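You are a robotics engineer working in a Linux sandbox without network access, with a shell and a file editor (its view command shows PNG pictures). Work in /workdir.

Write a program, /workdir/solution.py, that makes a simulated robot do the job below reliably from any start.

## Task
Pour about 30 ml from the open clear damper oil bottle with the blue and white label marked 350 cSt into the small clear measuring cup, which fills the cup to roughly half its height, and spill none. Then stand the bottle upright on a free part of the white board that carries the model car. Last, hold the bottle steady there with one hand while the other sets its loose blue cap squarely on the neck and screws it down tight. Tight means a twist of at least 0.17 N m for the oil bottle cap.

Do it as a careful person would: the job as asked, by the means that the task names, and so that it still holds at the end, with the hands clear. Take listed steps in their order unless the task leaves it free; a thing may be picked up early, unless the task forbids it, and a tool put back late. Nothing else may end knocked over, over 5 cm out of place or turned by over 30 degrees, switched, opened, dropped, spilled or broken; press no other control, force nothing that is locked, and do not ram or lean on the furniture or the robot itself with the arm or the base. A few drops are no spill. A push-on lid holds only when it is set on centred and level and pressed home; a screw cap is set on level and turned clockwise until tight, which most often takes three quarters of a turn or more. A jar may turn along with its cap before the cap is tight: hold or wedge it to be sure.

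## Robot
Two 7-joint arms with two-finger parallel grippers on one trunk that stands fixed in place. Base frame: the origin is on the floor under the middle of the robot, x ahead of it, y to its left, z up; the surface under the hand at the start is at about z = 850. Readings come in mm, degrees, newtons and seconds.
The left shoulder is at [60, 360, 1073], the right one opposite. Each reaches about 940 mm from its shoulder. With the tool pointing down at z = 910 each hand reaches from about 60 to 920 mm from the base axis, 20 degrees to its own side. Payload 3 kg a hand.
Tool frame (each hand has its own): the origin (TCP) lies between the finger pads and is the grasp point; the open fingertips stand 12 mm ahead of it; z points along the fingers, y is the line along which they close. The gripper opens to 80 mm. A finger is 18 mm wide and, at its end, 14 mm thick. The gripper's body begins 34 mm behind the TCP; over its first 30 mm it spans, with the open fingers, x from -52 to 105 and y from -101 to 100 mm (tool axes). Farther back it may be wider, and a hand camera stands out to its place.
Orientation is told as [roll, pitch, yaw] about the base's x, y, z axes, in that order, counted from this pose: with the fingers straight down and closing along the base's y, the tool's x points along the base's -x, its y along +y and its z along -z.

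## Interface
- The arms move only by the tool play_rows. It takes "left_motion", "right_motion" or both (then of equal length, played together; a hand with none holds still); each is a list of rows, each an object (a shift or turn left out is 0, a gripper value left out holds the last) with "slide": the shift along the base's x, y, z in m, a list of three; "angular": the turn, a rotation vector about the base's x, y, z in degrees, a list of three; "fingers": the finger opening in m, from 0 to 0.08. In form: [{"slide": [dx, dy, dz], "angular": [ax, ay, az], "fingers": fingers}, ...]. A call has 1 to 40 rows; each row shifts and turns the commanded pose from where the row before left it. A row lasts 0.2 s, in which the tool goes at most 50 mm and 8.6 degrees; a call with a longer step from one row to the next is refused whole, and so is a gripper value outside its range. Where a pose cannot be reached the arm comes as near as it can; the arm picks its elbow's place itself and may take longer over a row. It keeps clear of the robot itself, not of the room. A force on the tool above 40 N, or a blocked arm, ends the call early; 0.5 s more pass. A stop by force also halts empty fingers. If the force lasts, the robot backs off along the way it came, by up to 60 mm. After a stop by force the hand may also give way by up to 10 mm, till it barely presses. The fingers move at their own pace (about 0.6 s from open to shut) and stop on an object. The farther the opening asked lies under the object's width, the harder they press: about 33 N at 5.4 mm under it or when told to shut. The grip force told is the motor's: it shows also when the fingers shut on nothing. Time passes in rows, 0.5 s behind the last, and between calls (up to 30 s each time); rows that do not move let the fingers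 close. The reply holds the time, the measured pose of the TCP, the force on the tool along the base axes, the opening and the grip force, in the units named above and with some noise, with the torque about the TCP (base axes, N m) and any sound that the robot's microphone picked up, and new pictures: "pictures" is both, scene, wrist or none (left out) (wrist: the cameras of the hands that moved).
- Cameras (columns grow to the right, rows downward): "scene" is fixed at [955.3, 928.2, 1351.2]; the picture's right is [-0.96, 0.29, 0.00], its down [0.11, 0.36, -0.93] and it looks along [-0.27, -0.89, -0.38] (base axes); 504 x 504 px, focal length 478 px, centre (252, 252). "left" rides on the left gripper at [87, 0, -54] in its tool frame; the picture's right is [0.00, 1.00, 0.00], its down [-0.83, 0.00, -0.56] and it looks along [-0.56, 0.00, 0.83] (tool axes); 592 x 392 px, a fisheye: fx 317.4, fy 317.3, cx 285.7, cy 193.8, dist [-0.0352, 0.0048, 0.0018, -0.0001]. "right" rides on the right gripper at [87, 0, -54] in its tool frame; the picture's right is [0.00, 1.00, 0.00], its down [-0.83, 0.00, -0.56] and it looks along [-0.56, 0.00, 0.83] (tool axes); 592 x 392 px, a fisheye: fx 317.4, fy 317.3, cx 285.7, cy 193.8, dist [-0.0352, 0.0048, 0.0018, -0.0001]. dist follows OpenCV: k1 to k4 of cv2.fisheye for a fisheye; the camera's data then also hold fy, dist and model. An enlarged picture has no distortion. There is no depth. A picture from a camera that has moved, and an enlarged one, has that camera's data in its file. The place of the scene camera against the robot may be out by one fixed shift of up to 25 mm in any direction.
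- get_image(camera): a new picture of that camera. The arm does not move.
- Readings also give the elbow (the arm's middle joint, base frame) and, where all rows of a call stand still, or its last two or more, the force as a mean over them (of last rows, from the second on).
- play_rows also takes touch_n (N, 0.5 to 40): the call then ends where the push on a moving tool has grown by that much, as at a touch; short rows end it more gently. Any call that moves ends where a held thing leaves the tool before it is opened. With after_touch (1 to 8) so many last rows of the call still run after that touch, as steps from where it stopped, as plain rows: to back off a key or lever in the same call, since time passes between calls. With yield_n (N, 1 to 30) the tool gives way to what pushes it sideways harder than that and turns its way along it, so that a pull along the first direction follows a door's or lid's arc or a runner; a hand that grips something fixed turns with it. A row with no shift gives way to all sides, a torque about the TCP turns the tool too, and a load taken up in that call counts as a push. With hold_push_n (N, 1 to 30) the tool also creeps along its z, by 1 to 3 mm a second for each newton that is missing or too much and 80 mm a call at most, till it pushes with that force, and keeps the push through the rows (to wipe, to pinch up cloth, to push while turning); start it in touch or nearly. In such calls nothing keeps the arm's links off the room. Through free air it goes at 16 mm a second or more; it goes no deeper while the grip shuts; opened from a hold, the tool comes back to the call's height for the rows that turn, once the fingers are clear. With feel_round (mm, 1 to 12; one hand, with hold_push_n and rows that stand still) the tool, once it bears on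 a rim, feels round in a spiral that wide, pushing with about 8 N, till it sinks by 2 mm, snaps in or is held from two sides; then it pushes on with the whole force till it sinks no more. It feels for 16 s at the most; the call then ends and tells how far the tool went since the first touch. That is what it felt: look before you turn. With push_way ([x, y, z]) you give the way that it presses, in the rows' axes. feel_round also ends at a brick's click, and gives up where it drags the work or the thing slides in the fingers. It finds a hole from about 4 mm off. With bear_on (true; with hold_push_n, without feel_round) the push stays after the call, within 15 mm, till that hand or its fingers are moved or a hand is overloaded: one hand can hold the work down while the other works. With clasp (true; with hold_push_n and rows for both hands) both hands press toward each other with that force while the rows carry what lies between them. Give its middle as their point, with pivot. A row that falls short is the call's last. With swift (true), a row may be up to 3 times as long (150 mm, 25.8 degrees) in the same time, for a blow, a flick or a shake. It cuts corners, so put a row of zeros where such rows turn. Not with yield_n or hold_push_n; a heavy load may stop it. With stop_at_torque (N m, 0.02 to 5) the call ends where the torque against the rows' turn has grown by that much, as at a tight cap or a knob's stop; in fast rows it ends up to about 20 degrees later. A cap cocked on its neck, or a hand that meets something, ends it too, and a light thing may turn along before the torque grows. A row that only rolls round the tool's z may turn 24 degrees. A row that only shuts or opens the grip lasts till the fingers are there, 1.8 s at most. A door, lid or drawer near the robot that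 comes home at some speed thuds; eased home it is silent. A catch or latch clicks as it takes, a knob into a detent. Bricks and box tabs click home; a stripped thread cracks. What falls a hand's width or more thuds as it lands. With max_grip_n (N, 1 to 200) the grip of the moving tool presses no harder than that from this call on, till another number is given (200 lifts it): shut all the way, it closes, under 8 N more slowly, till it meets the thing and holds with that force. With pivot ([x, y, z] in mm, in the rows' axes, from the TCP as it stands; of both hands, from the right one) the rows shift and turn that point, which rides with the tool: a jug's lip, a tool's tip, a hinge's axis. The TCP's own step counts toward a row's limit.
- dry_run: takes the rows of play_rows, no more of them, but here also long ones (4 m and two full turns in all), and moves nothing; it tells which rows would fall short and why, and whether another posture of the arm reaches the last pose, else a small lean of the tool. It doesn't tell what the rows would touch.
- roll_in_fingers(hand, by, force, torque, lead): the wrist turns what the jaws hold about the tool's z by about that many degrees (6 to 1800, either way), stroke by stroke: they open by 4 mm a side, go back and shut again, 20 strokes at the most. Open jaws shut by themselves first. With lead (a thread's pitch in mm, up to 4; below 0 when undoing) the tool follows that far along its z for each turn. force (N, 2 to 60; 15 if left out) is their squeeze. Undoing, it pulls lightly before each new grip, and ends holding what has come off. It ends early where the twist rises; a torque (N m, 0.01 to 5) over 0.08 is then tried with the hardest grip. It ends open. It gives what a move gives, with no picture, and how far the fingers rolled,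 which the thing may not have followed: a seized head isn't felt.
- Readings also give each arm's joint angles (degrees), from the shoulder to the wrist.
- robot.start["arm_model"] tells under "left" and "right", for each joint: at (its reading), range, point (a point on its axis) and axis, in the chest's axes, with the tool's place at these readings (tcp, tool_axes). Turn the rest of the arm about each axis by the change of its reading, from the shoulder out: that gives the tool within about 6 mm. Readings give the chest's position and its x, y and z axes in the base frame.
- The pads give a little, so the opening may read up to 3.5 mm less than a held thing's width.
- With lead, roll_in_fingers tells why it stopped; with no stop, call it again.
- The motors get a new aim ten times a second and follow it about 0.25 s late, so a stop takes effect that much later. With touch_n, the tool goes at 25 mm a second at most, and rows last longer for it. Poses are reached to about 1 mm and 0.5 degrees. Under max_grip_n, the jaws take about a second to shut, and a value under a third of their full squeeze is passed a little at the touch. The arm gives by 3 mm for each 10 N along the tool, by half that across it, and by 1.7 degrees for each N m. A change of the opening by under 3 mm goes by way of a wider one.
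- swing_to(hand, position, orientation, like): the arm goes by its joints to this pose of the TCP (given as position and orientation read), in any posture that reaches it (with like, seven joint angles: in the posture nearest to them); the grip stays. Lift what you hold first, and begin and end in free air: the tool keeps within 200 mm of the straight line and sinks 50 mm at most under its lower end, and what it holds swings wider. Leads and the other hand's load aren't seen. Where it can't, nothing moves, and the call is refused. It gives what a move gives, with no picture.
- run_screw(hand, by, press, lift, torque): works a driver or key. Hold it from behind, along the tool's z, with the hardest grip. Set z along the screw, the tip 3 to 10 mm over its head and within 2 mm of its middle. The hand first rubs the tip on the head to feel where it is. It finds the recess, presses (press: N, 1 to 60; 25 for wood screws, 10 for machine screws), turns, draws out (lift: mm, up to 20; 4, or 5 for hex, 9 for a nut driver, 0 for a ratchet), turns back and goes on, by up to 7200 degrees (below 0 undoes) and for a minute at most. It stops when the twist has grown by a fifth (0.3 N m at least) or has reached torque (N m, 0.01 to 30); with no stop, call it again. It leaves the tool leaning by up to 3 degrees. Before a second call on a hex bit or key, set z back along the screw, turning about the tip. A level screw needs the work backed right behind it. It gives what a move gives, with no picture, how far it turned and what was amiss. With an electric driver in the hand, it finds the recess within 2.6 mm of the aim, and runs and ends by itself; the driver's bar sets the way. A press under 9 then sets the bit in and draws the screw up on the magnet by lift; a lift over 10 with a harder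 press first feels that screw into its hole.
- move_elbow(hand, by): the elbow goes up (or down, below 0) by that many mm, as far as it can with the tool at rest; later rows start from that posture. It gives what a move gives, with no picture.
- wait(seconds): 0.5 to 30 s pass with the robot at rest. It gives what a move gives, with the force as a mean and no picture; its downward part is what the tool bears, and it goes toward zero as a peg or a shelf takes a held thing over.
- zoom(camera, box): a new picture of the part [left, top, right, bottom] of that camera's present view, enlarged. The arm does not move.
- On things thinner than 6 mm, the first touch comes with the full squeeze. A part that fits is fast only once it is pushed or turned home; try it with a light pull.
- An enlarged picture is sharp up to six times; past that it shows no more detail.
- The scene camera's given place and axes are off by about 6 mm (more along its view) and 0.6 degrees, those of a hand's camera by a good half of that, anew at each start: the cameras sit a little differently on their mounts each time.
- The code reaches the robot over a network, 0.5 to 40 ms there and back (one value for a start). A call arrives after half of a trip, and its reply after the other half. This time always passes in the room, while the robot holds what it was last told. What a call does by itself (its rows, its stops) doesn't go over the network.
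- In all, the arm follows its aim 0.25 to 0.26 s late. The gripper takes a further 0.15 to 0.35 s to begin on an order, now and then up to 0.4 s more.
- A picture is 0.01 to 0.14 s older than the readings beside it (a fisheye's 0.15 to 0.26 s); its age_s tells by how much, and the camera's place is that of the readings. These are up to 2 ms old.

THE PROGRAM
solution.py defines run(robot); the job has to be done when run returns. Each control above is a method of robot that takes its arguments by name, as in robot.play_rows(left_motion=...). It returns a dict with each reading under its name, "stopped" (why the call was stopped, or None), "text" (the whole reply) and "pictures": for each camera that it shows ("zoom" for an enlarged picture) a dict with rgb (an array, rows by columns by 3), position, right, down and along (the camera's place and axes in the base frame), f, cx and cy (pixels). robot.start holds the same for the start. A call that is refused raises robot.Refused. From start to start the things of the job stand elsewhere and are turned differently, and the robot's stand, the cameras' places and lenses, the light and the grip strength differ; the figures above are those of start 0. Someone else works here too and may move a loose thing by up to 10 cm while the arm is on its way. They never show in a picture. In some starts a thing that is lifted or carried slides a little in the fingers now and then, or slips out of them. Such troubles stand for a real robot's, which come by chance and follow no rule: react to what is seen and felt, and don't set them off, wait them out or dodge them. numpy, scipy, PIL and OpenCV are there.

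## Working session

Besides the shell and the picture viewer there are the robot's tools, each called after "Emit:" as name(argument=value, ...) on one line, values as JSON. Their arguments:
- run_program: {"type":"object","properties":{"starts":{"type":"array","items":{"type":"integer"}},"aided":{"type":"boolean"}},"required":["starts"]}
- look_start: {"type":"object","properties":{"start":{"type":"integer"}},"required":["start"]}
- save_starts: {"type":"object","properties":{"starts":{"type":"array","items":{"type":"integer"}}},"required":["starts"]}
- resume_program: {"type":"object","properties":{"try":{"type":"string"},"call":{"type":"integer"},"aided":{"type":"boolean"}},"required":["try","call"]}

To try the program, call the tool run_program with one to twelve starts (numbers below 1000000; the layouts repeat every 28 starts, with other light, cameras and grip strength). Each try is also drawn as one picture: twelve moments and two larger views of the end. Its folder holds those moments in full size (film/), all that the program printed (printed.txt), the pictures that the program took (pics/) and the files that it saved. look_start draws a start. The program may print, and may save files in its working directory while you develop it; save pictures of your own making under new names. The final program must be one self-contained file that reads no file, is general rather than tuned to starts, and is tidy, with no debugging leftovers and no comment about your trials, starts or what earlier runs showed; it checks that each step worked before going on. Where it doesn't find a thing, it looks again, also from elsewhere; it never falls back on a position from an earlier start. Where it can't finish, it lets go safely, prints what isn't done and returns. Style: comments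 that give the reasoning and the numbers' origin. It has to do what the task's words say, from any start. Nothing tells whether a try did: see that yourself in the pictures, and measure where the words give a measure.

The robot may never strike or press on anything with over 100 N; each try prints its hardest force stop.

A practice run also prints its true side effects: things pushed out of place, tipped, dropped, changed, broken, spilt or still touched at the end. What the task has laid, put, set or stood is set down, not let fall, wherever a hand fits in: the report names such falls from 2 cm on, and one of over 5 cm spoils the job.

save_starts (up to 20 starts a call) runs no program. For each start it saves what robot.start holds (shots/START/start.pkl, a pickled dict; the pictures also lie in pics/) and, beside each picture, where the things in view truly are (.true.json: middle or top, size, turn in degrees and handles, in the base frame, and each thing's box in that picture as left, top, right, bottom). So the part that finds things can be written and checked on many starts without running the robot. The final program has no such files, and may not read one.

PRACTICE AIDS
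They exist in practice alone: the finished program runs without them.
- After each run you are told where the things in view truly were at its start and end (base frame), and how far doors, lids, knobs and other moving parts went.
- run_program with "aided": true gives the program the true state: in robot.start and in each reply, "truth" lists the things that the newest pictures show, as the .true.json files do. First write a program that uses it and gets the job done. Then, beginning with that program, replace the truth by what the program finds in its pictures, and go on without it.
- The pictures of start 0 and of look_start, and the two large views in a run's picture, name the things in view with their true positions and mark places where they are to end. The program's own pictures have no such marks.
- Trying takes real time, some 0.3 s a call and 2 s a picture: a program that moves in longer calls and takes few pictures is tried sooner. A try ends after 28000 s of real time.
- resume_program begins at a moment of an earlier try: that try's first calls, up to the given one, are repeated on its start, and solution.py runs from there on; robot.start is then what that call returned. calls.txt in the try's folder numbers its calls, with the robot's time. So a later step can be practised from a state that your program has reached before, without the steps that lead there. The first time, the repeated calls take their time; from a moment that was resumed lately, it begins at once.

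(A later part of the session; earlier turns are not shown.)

Emit:
run_program(starts=[847,848,849,850,851,852,853,854,855])

```text
start 847: the program ran to its end; ended at 220 s after 169 calls; force stops 0; side effects: none; picture: runs/030_start847/film.png
truly, at the start (base frame, mm): damper oil bottle middle [530.0, -246.0, 905.0], turned 161.0 degrees; measuring cup middle [623.0, 231.0, 882.0], turned 177.0 degrees; set-up board middle [858.0, 0.0, 860.0], turned -90.0 degrees; oil bottle cap middle [630.0, -220.0, 861.0], turned -90.0 degrees; rear axle middle [699.0, -8.0, 904.0], turned to 0.0 degrees (shut 0.0, open 360.0)
truly, at the end (base frame, mm): damper oil bottle middle [687.0, -118.0, 922.0], turned -175.0 degrees; measuring cup middle [623.0, 231.0, 882.0], turned 177.0 degrees; set-up board middle [858.0, 0.0, 860.0], turned -90.0 degrees; oil bottle cap middle [687.0, -118.0, 973.0], turned 64.0 degrees; wheel hub middle [699.0, -46.0, 904.0], turned to 0.0 degrees (shut 0.0, open 360.0); pinion gear middle [721.0, -33.0, 907.0], turned to -0.0 degrees (shut 0.0, open 360.0); rear axle middle [699.0, -8.0, 904.0], turned to 0.0 degrees (shut 0.0, open 360.0); spur gear middle [710.0, -304.0, 859.0], turned -90.0 degrees; parts tray middle [710.0, -330.0, 863.0], turned -90.0 degrees; plus battery plug middle [772.0, 35.0, 913.0], turned -69.0 degrees; model car chassis middle [823.0, 0.0, 918.0], turned -90.0 degrees; car stand middle [790.0, 6.0, 877.0], turned -90.0 degrees; plus battery lead middle [803.0, 28.0, 914.0]; minus battery lead middle [801.0, 19.0, 903.0]; minus battery plug middle [779.0, 30.0, 891.0], turned -127.0 degrees; spur gear middle [710.0, -354.0, 859.0], turned -90.0 degrees
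truly, parts that move: rear axle turns from 0 (shut) to 360 (open) degrees: 0 at the start, 0 to 0 on the way, 0 at the end; lap timer reset key slides from 0 (shut) to 1 (open) mm: -0 at the start, -0 to -0 on the way, -0 at the end; transmitter steering wheel turns from 0 (shut) to 35 (open) degrees: 0 at the start, 0 to 0 on the way, 0 at the end; lap timer start key slides from 0 (shut) to 1 (open) mm: -0 at the start, -0 to -0 on the way, -0 at the end; transmitter power switch slides from 0 (shut) to 10 (open) mm: 0 at the start, 0 to 0 on the way, 0 at the end; wheel hub turns from 0 (shut) to 360 (open) degrees: 0 at the start, 0 to 0 on the way, 0 at the end; pinion gear turns from 0 (shut) to 360 (open) degrees: -0 at the start, -0 to -0 on the way, -0 at the end; tie rod turns from -15 (shut) to 15 (open) degrees: 0 at the start, 0 to 0 on the way, -0 at the end
Poured about 31 ml.
The bottle stands on the board.
The cap is tight at 0.31 N m.

start 848: the program ran to its end; ended at 214 s after 171 calls; force stops 0; side effects: none; picture: runs/030_start848/film.png
truly, at the start (base frame, mm): damper oil bottle middle [417.0, 188.0, 905.0], turned 70.0 degrees; measuring cup middle [660.0, 360.0, 882.0], turned -102.0 degrees; set-up board middle [858.0, 50.0, 860.0], turned -90.0 degrees; oil bottle cap middle [630.0, -170.0, 861.0], turned -90.0 degrees; wheel hub middle [699.0, 4.0, 904.0], turned to 0.0 degrees (shut 0.0, open 360.0); rear axle middle [699.0, 42.0, 904.0], turned to 0.0 degrees (shut 0.0, open 360.0); battery pack middle [700.0, 470.0, 862.0], turned -83.0 degrees; spur gear middle [710.0, -254.0, 859.0], turned -90.0 degrees; parts tray middle [710.0, -280.0, 863.0], turned -90.0 degrees; battery pack middle [768.0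, 425.0, 862.0], turned -86.0 degrees; cleaning swab middle [765.0, 302.0, 855.0], turned -22.0 degrees; spur gear middle [710.0, -304.0, 859.0], turned -90.0 degrees; model car chassis middle [823.0, 50.0, 918.0], turned -90.0 degrees; battery pack middle [835.0, 420.0, 862.0], turned -93.0 degrees; plus battery lead middle [803.0, 78.0, 914.0]; car stand middle [790.0, 56.0, 877.0], turned -90.0 degrees
truly, at the end (base frame, mm): damper oil bottle middle [677.0, -65.0, 922.0], turned 9.0 degrees; measuring cup middle [660.0, 360.0, 882.0], turned -102.0 degrees; set-up board middle [858.0, 50.0, 860.0], turned -90.0 degrees; oil bottle cap middle [677.0, -65.0, 973.0], turned 56.0 degrees; wheel hub middle [699.0, 4.0, 904.0], turned to 0.0 degrees (shut 0.0, open 360.0); pinion gear middle [721.0, 17.0, 907.0], turned to -0.0 degrees (shut 0.0, open 360.0); rear axle middle [699.0, 42.0, 904.0], turned to 0.0 degrees (shut 0.0, open 360.0); spur gear middle [710.0, -254.0, 859.0], turned -90.0 degrees; parts tray middle [710.0, -280.0, 863.0], turned -90.0 degrees; plus battery plug middle [772.0, 85.0, 913.0], turned -69.0 degrees; model car chassis middle [823.0, 50.0, 918.0], turned -90.0 degrees; car stand middle [790.0, 56.0, 877.0], turned -90.0 degrees; plus battery lead middle [803.0, 78.0, 914.0]; minus battery plug middle [779.0, 80.0, 891.0], turned -127.0 degrees; minus battery lead middle [801.0, 69.0, 903.0]; spur gear middle [710.0, -304.0, 859.0], turned -90.0 degrees
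truly, parts that move: wheel hub turns from 0 (shut) to 360 (open) degrees: 0 at the start, 0 to 0 on the way, 0 at the end; rear axle turns from 0 (shut) to 360 (open) degrees: 0 at the start, 0 to 0 on the way, 0 at the end; transmitter power switch slides from 0 (shut) to 10 (open) mm: 0 at the start, 0 to 0 on the way, 0 at the end; transmitter steering wheel turns from 0 (shut) to 35 (open) degrees: 0 at the start, 0 to 0 on the way, 0 at the end; lap timer reset key slides from 0 (shut) to 1 (open) mm: -0 at the start, -0 to -0 on the way, -0 at the end; pinion gear turns from 0 (shut) to 360 (open) degrees: -0 at the start, -0 to -0 on the way, -0 at the end; steering knuckle turns from -8 (shut) to 95 (open) degrees: 0 at the start, 0 to 0 on the way, 0 at the end; tie rod turns from -15 (shut) to 15 (open) degrees: 0 at the start, 0 to 0 on the way, -0 at the end
Poured about 30 ml.
The bottle stands on the board.
The cap is tight at 0.26 N m.

start 849: the program ran to its end; ended at 212 s after 169 calls; force stops 0; side effects: none; picture: runs/030_start849/film.png
truly, at the start (base frame, mm): damper oil bottle middle [382.0, 76.0, 905.0], turned -22.0 degrees; measuring cup middle [656.0, 329.0, 882.0], turned -53.0 degrees; set-up board middle [858.0, 100.0, 860.0], turned -90.0 degrees; oil bottle cap middle [630.0, -120.0, 861.0], turned -90.0 degrees; spur gear middle [710.0, -204.0, 859.0], turned -90.0 degrees; parts tray middle [710.0, -230.0, 863.0], turned -90.0 degrees; spur gear middle [710.0, -254.0, 859.0], turned -90.0 degrees; battery pack middle [700.0, 520.0, 862.0], turned -83.0 degrees; cleaning swab middle [765.0, 352.0, 855.0], turned -22.0 degrees; battery pack middle [768.0, 475.0, 862.0], turned -86.0 degrees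; wheel hub middle [699.0, 54.0, 904.0], turned to 0.0 degrees (shut 0.0, open 360.0); pinion gear middle [721.0, 67.0, 907.0], turned to -0.0 degrees (shut 0.0, open 360.0); dusting brush middle [688.0, -394.0, 858.0], turned -20.0 degrees; rear axle middle [699.0, 92.0, 904.0], turned to 0.0 degrees (shut 0.0, open 360.0); battery pack middle [835.0, 470.0, 862.0], turned -93.0 degrees; plus battery lead middle [803.0, 128.0, 914.0]
truly, at the end (base frame, mm): damper oil bottle middle [683.0, -14.0, 922.0], turned -37.0 degrees; measuring cup middle [656.0, 329.0, 882.0], turned -53.0 degrees; set-up board middle [858.0, 100.0, 860.0], turned -90.0 degrees; oil bottle cap middle [683.0, -14.0, 973.0], turned 61.0 degrees; wheel hub middle [699.0, 54.0, 904.0], turned to 0.0 degrees (shut 0.0, open 360.0); pinion gear middle [721.0, 67.0, 907.0], turned to -0.0 degrees (shut 0.0, open 360.0); rear axle middle [699.0, 92.0, 904.0], turned to 0.0 degrees (shut 0.0, open 360.0); spur gear middle [710.0, -204.0, 859.0], turned -90.0 degrees; parts tray middle [710.0, -230.0, 863.0], turned -90.0 degrees; plus battery plug middle [772.0, 135.0, 913.0], turned -69.0 degrees; model car chassis middle [823.0, 100.0, 918.0], turned -90.0 degrees; car stand middle [790.0, 106.0, 877.0], turned -90.0 degrees; plus battery lead middle [803.0, 128.0, 914.0]; minus battery lead middle [801.0, 119.0, 903.0]; spur gear middle [710.0, -254.0, 859.0], turned -90.0 degrees; tie rod middle [885.0, 83.0, 914.0], turned to -0.0 degrees (shut -15.0, open 15.0)
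truly, parts that move: wheel hub turns from 0 (shut) to 360 (open) degrees: 0 at the start, 0 to 0 on the way, 0 at the end; pinion gear turns from 0 (shut) to 360 (open) degrees: -0 at the start, -0 to -0 on the way, -0 at the end; rear axle turns from 0 (shut) to 360 (open) degrees: 0 at the start, 0 to 0 on the way, 0 at the end; tie rod turns from -15 (shut) to 15 (open) degrees: 0 at the start, 0 to 0 on the way, -0 at the end; stub axle turns from 0 (shut) to 360 (open) degrees: -0 at the start, -0 to -0 on the way, -0 at the end; tie rod turns from -15 (shut) to 15 (open) degrees: -0 at the start, -0 to -0 on the way, -0 at the end; tie rod turns from -15 (shut) to 15 (open) degrees: 0 at the start, 0 to 0 on the way, 0 at the end
Poured about 31 ml.
The bottle stands on the board.
The cap is tight at 0.29 N m.

start 850: the program ran to its end; ended at 204 s after 159 calls; force stops 0; side effects: none; picture: runs/030_start850/film.png
truly, at the start (base frame, mm): damper oil bottle middle [500.0, 257.0, 905.0], turned 53.0 degrees; measuring cup middle [663.0, 388.0, 882.0], turned 114.0 degrees; set-up board middle [858.0, 100.0, 860.0], turned -90.0 degrees; oil bottle cap middle [630.0, -120.0, 861.0], turned -90.0 degrees; wheel hub middle [699.0, 54.0, 904.0], turned to 0.0 degrees (shut 0.0, open 360.0); rear axle middle [699.0, 92.0, 904.0], turned to 0.0 degrees (shut 0.0, open 360.0); spur gear middle [710.0, -204.0, 859.0], turned -90.0 degrees
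truly, at the end (base frame, mm): damper oil bottle middle [684.0, -22.0, 922.0], turned 3.0 degrees; measuring cup middle [663.0, 388.0, 882.0], turned 114.0 degrees; set-up board middle [858.0, 100.0, 860.0], turned -90.0 degrees; oil bottle cap middle [684.0, -22.0, 973.0], turned 63.0 degrees; wheel hub middle [699.0, 54.0, 904.0], turned to 0.0 degrees (shut 0.0, open 360.0); pinion gear middle [721.0, 67.0, 907.0], turned to -0.0 degrees (shut 0.0, open 360.0); rear axle middle [699.0, 92.0, 904.0], turned to 0.0 degrees (shut 0.0, open 360.0); spur gear middle [710.0, -204.0, 859.0], turned -90.0 degrees; parts tray middle [710.0, -230.0, 863.0], turned -90.0 degrees; plus battery plug middle [772.0, 135.0, 913.0], turned -69.0 degrees; model car chassis middle [823.0, 100.0, 918.0], turned -90.0 degrees; spur gear middle [710.0, -254.0, 859.0], turned -90.0 degrees; plus battery lead middle [803.0, 128.0, 914.0]; car stand middle [790.0, 106.0, 877.0], turned -90.0 degrees; minus battery lead middle [801.0, 119.0, 903.0]; tie rod middle [885.0, 83.0, 914.0], turned to -0.0 degrees (shut -15.0, open 15.0)
truly, parts that move: wheel hub turns from 0 (shut) to 360 (open) degrees: 0 at the start, 0 to 0 on the way, 0 at the end; rear axle turns from 0 (shut) to 360 (open) degrees: 0 at the start, 0 to 0 on the way, 0 at the end; tie rod turns from -15 (shut) to 15 (open) degrees: 0 at the start, 0 to 0 on the way, -0 at the end; pinion gear turns from 0 (shut) to 360 (open) degrees: -0 at the start, -0 to -0 on the way, -0 at the end; stub axle turns from 0 (shut) to 360 (open) degrees: -0 at the start, -0 to -0 on the way, -0 at the end; tie rod turns from -15 (shut) to 15 (open) degrees: -0 at the start, -0 to -0 on the way, -0 at the end; tie rod turns from -15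 (shut) to 15 (open) degrees: 0 at the start, 0 to 0 on the way, 0 at the end
Poured about 30 ml.
The bottle stands on the board.
The cap is tight at 0.26 N m.

start 851: the program ran to its end; ended at 210 s after 165 calls; force stops 0; side effects: none; picture: runs/030_start851/film.png
truly, at the start (base frame, mm): damper oil bottle middle [460.0, -14.0, 905.0], turned 57.0 degrees; measuring cup middle [652.0, 371.0, 882.0], turned 6.0 degrees; set-up board middle [858.0, 100.0, 860.0], turned -90.0 degrees; spur gear middle [710.0, -254.0, 859.0], turned -90.0 degrees; parts tray middle [710.0, -230.0, 863.0], turned -90.0 degrees; spur gear middle [710.0, -204.0, 859.0], turned -90.0 degrees; oil bottle cap middle [630.0, -120.0, 861.0], turned -90.0 degrees; rear axle middle [699.0, 92.0, 904.0], turned to 0.0 degrees (shut 0.0, open 360.0); dusting brush middle [688.0, -394.0, 858.0], turned -20.0 degrees; wheel hub middle [699.0, 54.0, 904.0], turned to 0.0 degrees (shut 0.0, open 360.0); pinion gear middle [721.0, 67.0, 907.0], turned to -0.0 degrees (shut 0.0, open 360.0); hex driver middle [865.0, -326.0, 938.0], turned -90.0 degrees; hex driver middle [865.0, -362.0, 938.0], turned -90.0 degrees; hex driver middle [865.0, -398.0, 938.0], turned -90.0 degrees; nut driver middle [906.0, -166.0, 862.0], turned 65.0 degrees; plus battery lead middle [803.0, 128.0, 914.0]
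truly, at the end (base frame, mm): damper oil bottle middle [684.0, -20.0, 922.0], turned 50.0 degrees; measuring cup middle [652.0, 371.0, 882.0], turned 6.0 degrees; set-up board middle [858.0, 100.0, 860.0], turned -90.0 degrees; oil bottle cap middle [684.0, -20.0, 973.0], turned 63.0 degrees; wheel hub middle [699.0, 54.0, 904.0], turned to 0.0 degrees (shut 0.0, open 360.0); pinion gear middle [721.0, 67.0, 907.0], turned to -0.0 degrees (shut 0.0, open 360.0); rear axle middle [699.0, 92.0, 904.0], turned to 0.0 degrees (shut 0.0, open 360.0); spur gear middle [710.0, -204.0, 859.0], turned -90.0 degrees; parts tray middle [710.0, -230.0, 863.0], turned -90.0 degrees; plus battery plug middle [772.0, 135.0, 913.0], turned -69.0 degrees; model car chassis middle [823.0, 100.0, 918.0], turned -90.0 degrees; car stand middle [790.0, 106.0, 877.0], turned -90.0 degrees; plus battery lead middle [803.0, 128.0, 914.0]; spur gear middle [710.0, -254.0, 859.0], turned -90.0 degrees; minus battery lead middle [801.0, 119.0, 903.0]; tie rod middle [885.0, 83.0, 914.0], turned to -0.0 degrees (shut -15.0, open 15.0)
truly, parts that move: rear axle turns from 0 (shut) to 360 (open) degrees: 0 at the start, 0 to 0 on the way, 0 at the end; wheel hub turns from 0 (shut) to 360 (open) degrees: 0 at the start, 0 to 0 on the way, 0 at the end; pinion gear turns from 0 (shut) to 360 (open) degrees: -0 at the start, -0 to -0 on the way, -0 at the end; tie rod turns from -15 (shut) to 15 (open) degrees: 0 at the start, 0 to 0 on the way, -0 at the end; tie rod turns from -15 (shut) to 15 (open) degrees: 0 at the start, 0 to 0 on the way, 0 at the end; tie rod turns from -15 (shut) to 15 (open) degrees: -0 at the start, -0 to -0 on the way, -0 at the end; car power switch slides from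 0 (shut) to 4 (open) mm: 0 at the start, 0 to 0 on the way, 0 at the end; steering knuckle turns from -8 (shut) to 95 (open) degrees: 0 at the start, 0 to 0 on the way, 0 at the end
Poured about 30 ml.
The bottle stands on the board.
The cap is tight at 0.26 N m.

start 852: the program ran to its end; ended at 213 s after 164 calls; force stops 0; side effects: none; picture: runs/030_start852/film.png
truly, at the start (base frame, mm): damper oil bottle middle [539.0, 137.0, 905.0], turned -53.0 degrees; measuring cup middle [675.0, 265.0, 882.0], turned 117.0 degrees; set-up board middle [908.0, 50.0, 860.0], turned -90.0 degrees; oil bottle cap middle [680.0, -170.0, 861.0], turned -90.0 degrees; wheel hub middle [749.0, 4.0, 904.0], turned to 0.0 degrees (shut 0.0, open 360.0); rear axle middle [749.0, 42.0, 904.0], turned to 0.0 degrees (shut 0.0, open 360.0); spur gear middle [760.0, -254.0, 859.0], turned -90.0 degrees; battery pack middle [750.0, 470.0, 862.0], turned -83.0 degrees; cleaning swab middle [815.0, 302.0, 855.0], turned -22.0 degrees; parts tray middle [760.0, -280.0, 863.0], turned -90.0 degrees; spur gear middle [760.0, -304.0, 859.0], turned -90.0 degrees; battery pack middle [818.0, 425.0, 862.0], turned -86.0 degrees; model car chassis middle [873.0, 50.0, 918.0], turned -90.0 degrees; plus battery lead middle [853.0, 78.0, 914.0]; car stand middle [840.0, 56.0, 877.0], turned -90.0 degrees; gear grease lid middle [892.0, 156.0, 884.0], turned -87.0 degrees
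truly, at the end (base frame, mm): damper oil bottle middle [730.0, -66.0, 922.0], turned -77.0 degrees; measuring cup middle [675.0, 265.0, 882.0], turned 117.0 degrees; set-up board middle [908.0, 50.0, 860.0], turned -90.0 degrees; oil bottle cap middle [730.0, -66.0, 973.0], turned 47.0 degrees; wheel hub middle [749.0, 4.0, 904.0], turned to 0.0 degrees (shut 0.0, open 360.0); pinion gear middle [771.0, 17.0, 907.0], turned to -0.0 degrees (shut 0.0, open 360.0); rear axle middle [749.0, 42.0, 904.0], turned to 0.0 degrees (shut 0.0, open 360.0); spur gear middle [760.0, -254.0, 859.0], turned -90.0 degrees; parts tray middle [760.0, -280.0, 863.0], turned -90.0 degrees; plus battery plug middle [822.0, 85.0, 913.0], turned -69.0 degrees; model car chassis middle [873.0, 50.0, 918.0], turned -90.0 degrees; car stand middle [840.0, 56.0, 877.0], turned -90.0 degrees; plus battery lead middle [853.0, 78.0, 914.0]; minus battery plug middle [829.0, 80.0, 891.0], turned -127.0 degrees; minus battery lead middle [851.0, 69.0, 903.0]; spur gear middle [760.0, -304.0, 859.0], turned -90.0 degrees
truly, parts that move: wheel hub turns from 0 (shut) to 360 (open) degrees: 0 at the start, 0 to 0 on the way, 0 at the end; rear axle turns from 0 (shut) to 360 (open) degrees: 0 at the start, 0 to 0 on the way, 0 at the end; tie rod turns from -15 (shut) to 15 (open) degrees: 0 at the start, 0 to 0 on the way, -0 at the end; tie rod turns from -15 (shut) to 15 (open) degrees: 0 at the start, 0 to 0 on the way, 0 at the end; tie rod turns from -15 (shut) to 15 (open) degrees: -0 at the start, -0 to -0 on the way, -0 at the end; pinion gear turns from 0 (shut) to 360 (open) degrees: -0 at the start, -0 to -0 on the way, -0 at the end; steering knuckle turns from -8 (shut) to 95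 (open) degrees: 0 at the start, 0 to 0 on the way, 0 at the end; stub axle turns from 0 (shut) to 360 (open) degrees: -0 at the start, -0 to -0 on the way, -0 at the end
Poured about 29 ml.
The bottle stands on the board.
The cap is tight at 0.30 N m.

start 853: the program ran to its end; ended at 210 s after 166 calls; force stops 0; side effects: none; picture: runs/030_start853/film.png
truly, at the start (base frame, mm): damper oil bottle middle [396.0, -22.0, 905.0], turned 39.0 degrees; measuring cup middle [628.0, 402.0, 882.0], turned -172.0 degrees; set-up board middle [858.0, 50.0, 860.0], turned -90.0 degrees; rear axle middle [699.0, 42.0, 904.0], turned to 0.0 degrees (shut 0.0, open 360.0); oil bottle cap middle [630.0, -170.0, 861.0], turned -90.0 degrees; spur gear middle [710.0, -254.0, 859.0], turned -90.0 degrees; parts tray middle [710.0, -280.0, 863.0], turned -90.0 degrees; spur gear middle [710.0, -304.0, 859.0], turned -90.0 degrees; wheel hub middle [699.0, 4.0, 904.0], turned to 0.0 degrees (shut 0.0, open 360.0); pinion gear middle [721.0, 17.0, 907.0], turned to -0.0 degrees (shut 0.0, open 360.0); plus battery lead middle [803.0, 78.0, 914.0]; dusting brush middle [688.0, -444.0, 858.0], turned -20.0 degrees; cleaning swab middle [765.0, 302.0, 855.0], turned -22.0 degrees; model car chassis middle [823.0, 50.0, 918.0], turned -90.0 degrees; hex driver middle [865.0, -376.0, 938.0], turned -90.0 degrees; car stand middle [790.0, 56.0, 877.0], turned -90.0 degrees
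truly, at the end (base frame, mm): damper oil bottle middle [679.0, -69.0, 922.0], turned 31.0 degrees; measuring cup middle [628.0, 402.0, 882.0], turned -172.0 degrees; set-up board middle [858.0, 50.0, 860.0], turned -90.0 degrees; oil bottle cap middle [679.0, -69.0, 973.0], turned 64.0 degrees; wheel hub middle [699.0, 4.0, 904.0], turned to 0.0 degrees (shut 0.0, open 360.0); pinion gear middle [721.0, 17.0, 907.0], turned to -0.0 degrees (shut 0.0, open 360.0); rear axle middle [699.0, 42.0, 904.0], turned to 0.0 degrees (shut 0.0, open 360.0); spur gear middle [710.0, -254.0, 859.0], turned -90.0 degrees; parts tray middle [710.0, -280.0, 863.0], turned -90.0 degrees; plus battery plug middle [772.0, 85.0, 913.0], turned -69.0 degrees; model car chassis middle [823.0, 50.0, 918.0], turned -90.0 degrees; car stand middle [790.0, 56.0, 877.0], turned -90.0 degrees; plus battery lead middle [803.0, 78.0, 914.0]; minus battery lead middle [801.0, 69.0, 903.0]; spur gear middle [710.0, -304.0, 859.0], turned -90.0 degrees; tie rod middle [884.0, 33.0, 914.0], turned to -0.0 degrees (shut -15.0, open 15.0)
truly, parts that move: rear axle turns from 0 (shut) to 360 (open) degrees: 0 at the start, 0 to 0 on the way, 0 at the end; wheel hub turns from 0 (shut) to 360 (open) degrees: 0 at the start, 0 to 0 on the way, 0 at the end; pinion gear turns from 0 (shut) to 360 (open) degrees: -0 at the start, -0 to -0 on the way, -0 at the end; lap timer reset key slides from 0 (shut) to 1 (open) mm: -0 at the start, -0 to -0 on the way, -0 at the end; lap timer start key slides from 0 (shut) to 1 (open) mm: -0 at the start, -0 to -0 on the way, -0 at the end; tie rod turns from -15 (shut) to 15 (open) degrees: -0 at the start, -0 to -0 on the way, -0 at the end; steering knuckle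 turns from -8 (shut) to 95 (open) degrees: 0 at the start, 0 to 0 on the way, 0 at the end; tie rod turns from -15 (shut) to 15 (open) degrees: -0 at the start, -0 to -0 on the way, -0 at the end
Poured about 31 ml.
The bottle stands on the board.
The cap is tight at 0.27 N m.

start 854: the program ran to its end; ended at 218 s after 166 calls; force stops 0; side effects: none; picture: runs/030_start854/film.png
truly, at the start (base frame, mm): damper oil bottle middle [512.0, -207.0, 905.0], turned 132.0 degrees; measuring cup middle [581.0, 384.0, 882.0], turned 2.0 degrees; set-up board middle [808.0, 0.0, 860.0], turned -90.0 degrees; rear axle middle [649.0, -8.0, 904.0], turned to 0.0 degrees (shut 0.0, open 360.0); oil bottle cap middle [580.0, -220.0, 861.0], turned -90.0 degrees; spur gear middle [660.0, -304.0, 859.0], turned -90.0 degrees; parts tray middle [660.0, -330.0, 863.0], turned -90.0 degrees; pinion gear middle [671.0, -33.0, 907.0], turned to -0.0 degrees (shut 0.0, open 360.0); spur gear middle [660.0, -354.0, 859.0], turned -90.0 degrees; plus battery lead middle [753.0, 28.0, 914.0]; wheel hub middle [649.0, -46.0, 904.0], turned to 0.0 degrees (shut 0.0, open 360.0); minus battery lead middle [751.0, 19.0, 903.0]; model car chassis middle [773.0, 0.0, 918.0], turned -90.0 degrees; car stand middle [740.0, 6.0, 877.0], turned -90.0 degrees; gear grease lid middle [792.0, 106.0, 884.0], turned -87.0 degrees; tie rod middle [818.0, 21.0, 916.0], turned to 0.0 degrees (shut -15.0, open 15.0)
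truly, at the end (base frame, mm): damper oil bottle middle [636.0, -115.0, 922.0], turned 149.0 degrees; measuring cup middle [581.0, 384.0, 882.0], turned 2.0 degrees; set-up board middle [808.0, 0.0, 860.0], turned -90.0 degrees; oil bottle cap middle [636.0, -115.0, 973.0], turned 64.0 degrees; wheel hub middle [649.0, -46.0, 904.0], turned to 0.0 degrees (shut 0.0, open 360.0); pinion gear middle [671.0, -33.0, 907.0], turned to -0.0 degrees (shut 0.0, open 360.0); rear axle middle [649.0, -8.0, 904.0], turned to 0.0 degrees (shut 0.0, open 360.0); spur gear middle [660.0, -304.0, 859.0], turned -90.0 degrees; parts tray middle [660.0, -330.0, 863.0], turned -90.0 degrees; plus battery plug middle [722.0, 35.0, 913.0], turned -69.0 degrees; model car chassis middle [773.0, 0.0, 918.0], turned -90.0 degrees; car stand middle [740.0, 6.0, 877.0], turned -90.0 degrees; plus battery lead middle [753.0, 28.0, 914.0]; minus battery lead middle [751.0, 19.0, 903.0]; spur gear middle [660.0, -354.0, 859.0], turned -90.0 degrees; tie rod middle [834.0, -17.0, 914.0], turned to -0.0 degrees (shut -15.0, open 15.0)
truly, parts that move: rear axle turns from 0 (shut) to 360 (open) degrees: 0 at the start, 0 to 0 on the way, 0 at the end; pinion gear turns from 0 (shut) to 360 (open) degrees: -0 at the start, -0 to -0 on the way, -0 at the end; wheel hub turns from 0 (shut) to 360 (open) degrees: 0 at the start, 0 to 0 on the way, 0 at the end; tie rod turns from -15 (shut) to 15 (open) degrees: 0 at the start, 0 to 0 on the way, -0 at the end; transmitter steering wheel turns from 0 (shut) to 35 (open) degrees: 0 at the start, 0 to 0 on the way, 0 at the end; transmitter power switch slides from 0 (shut) to 10 (open) mm: 0 at the start, 0 to 0 on the way, 0 at the end; lap timer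 reset key slides from 0 (shut) to 1 (open) mm: -0 at the start, -0 to -0 on the way, -0 at the end; lap timer start key slides from 0 (shut) to 1 (open) mm: -0 at the start, -0 to -0 on the way, -0 at the end
Poured about 31 ml.
The bottle stands on the board.
The cap is tight at 0.27 N m.

start 855: the program ran to its end; ended at 215 s after 169 calls; force stops 0; side effects: none; picture: runs/030_start855/film.png
truly, at the start (base frame, mm): damper oil bottle middle [409.0, 122.0, 905.0], turned -123.0 degrees; measuring cup middle [698.0, 354.0, 882.0], turned -47.0 degrees; set-up board middle [908.0, 100.0, 860.0], turned -90.0 degrees; oil bottle cap middle [680.0, -120.0, 861.0], turned -90.0 degrees; spur gear middle [760.0, -204.0, 859.0], turned -90.0 degrees; parts tray middle [760.0, -230.0, 863.0], turned -90.0 degrees; spur gear middle [760.0, -254.0, 859.0], turned -90.0 degrees; wheel hub middle [749.0, 54.0, 904.0], turned to 0.0 degrees (shut 0.0, open 360.0); rear axle middle [749.0, 92.0, 904.0], turned to 0.0 degrees (shut 0.0, open 360.0)
truly, at the end (base frame, mm): damper oil bottle middle [731.0, -14.0, 922.0], turned -152.0 degrees; measuring cup middle [698.0, 354.0, 882.0], turned -47.0 degrees; set-up board middle [908.0, 100.0, 860.0], turned -90.0 degrees; oil bottle cap middle [731.0, -14.0, 973.0], turned 47.0 degrees; wheel hub middle [749.0, 54.0, 904.0], turned to 0.0 degrees (shut 0.0, open 360.0); pinion gear middle [771.0, 67.0, 907.0], turned to -0.0 degrees (shut 0.0, open 360.0); rear axle middle [749.0, 92.0, 904.0], turned to 0.0 degrees (shut 0.0, open 360.0); spur gear middle [760.0, -204.0, 859.0], turned -90.0 degrees; parts tray middle [760.0, -230.0, 863.0], turned -90.0 degrees; plus battery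 plug middle [822.0, 135.0, 913.0], turned -69.0 degrees; model car chassis middle [873.0, 100.0, 918.0], turned -90.0 degrees; plus battery lead middle [853.0, 128.0, 914.0]; car stand middle [840.0, 106.0, 877.0], turned -90.0 degrees; minus battery lead middle [851.0, 119.0, 903.0]; spur gear middle [760.0, -254.0, 859.0], turned -90.0 degrees; tie rod middle [934.0, 83.0, 914.0], turned to -0.0 degrees (shut -15.0, open 15.0)
truly, parts that move: wheel hub turns from 0 (shut) to 360 (open) degrees: 0 at the start, 0 to 0 on the way, 0 at the end; rear axle turns from 0 (shut) to 360 (open) degrees: 0 at the start, 0 to 0 on the way, 0 at the end; pinion gear turns from 0 (shut) to 360 (open) degrees: -0 at the start, -0 to -0 on the way, -0 at the end; tie rod turns from -15 (shut) to 15 (open) degrees: 0 at the start, 0 to 0 on the way, -0 at the end; steering knuckle turns from -8 (shut) to 95 (open) degrees: 0 at the start, 0 to 0 on the way, 0 at the end; stub axle turns from 0 (shut) to 360 (open) degrees: -0 at the start, -0 to -0 on the way, -0 at the end; tie rod turns from -15 (shut) to 15 (open) degrees: -0 at the start, -0 to -0 on the way, -0 at the end; tie rod turns from -15 (shut) to 15 (open) degrees: 0 at the start, 0 to 0 on the way, 0 at the end
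Poured about 29 ml.
The bottle stands on the board.
The cap is tight at 0.28 N m.
```

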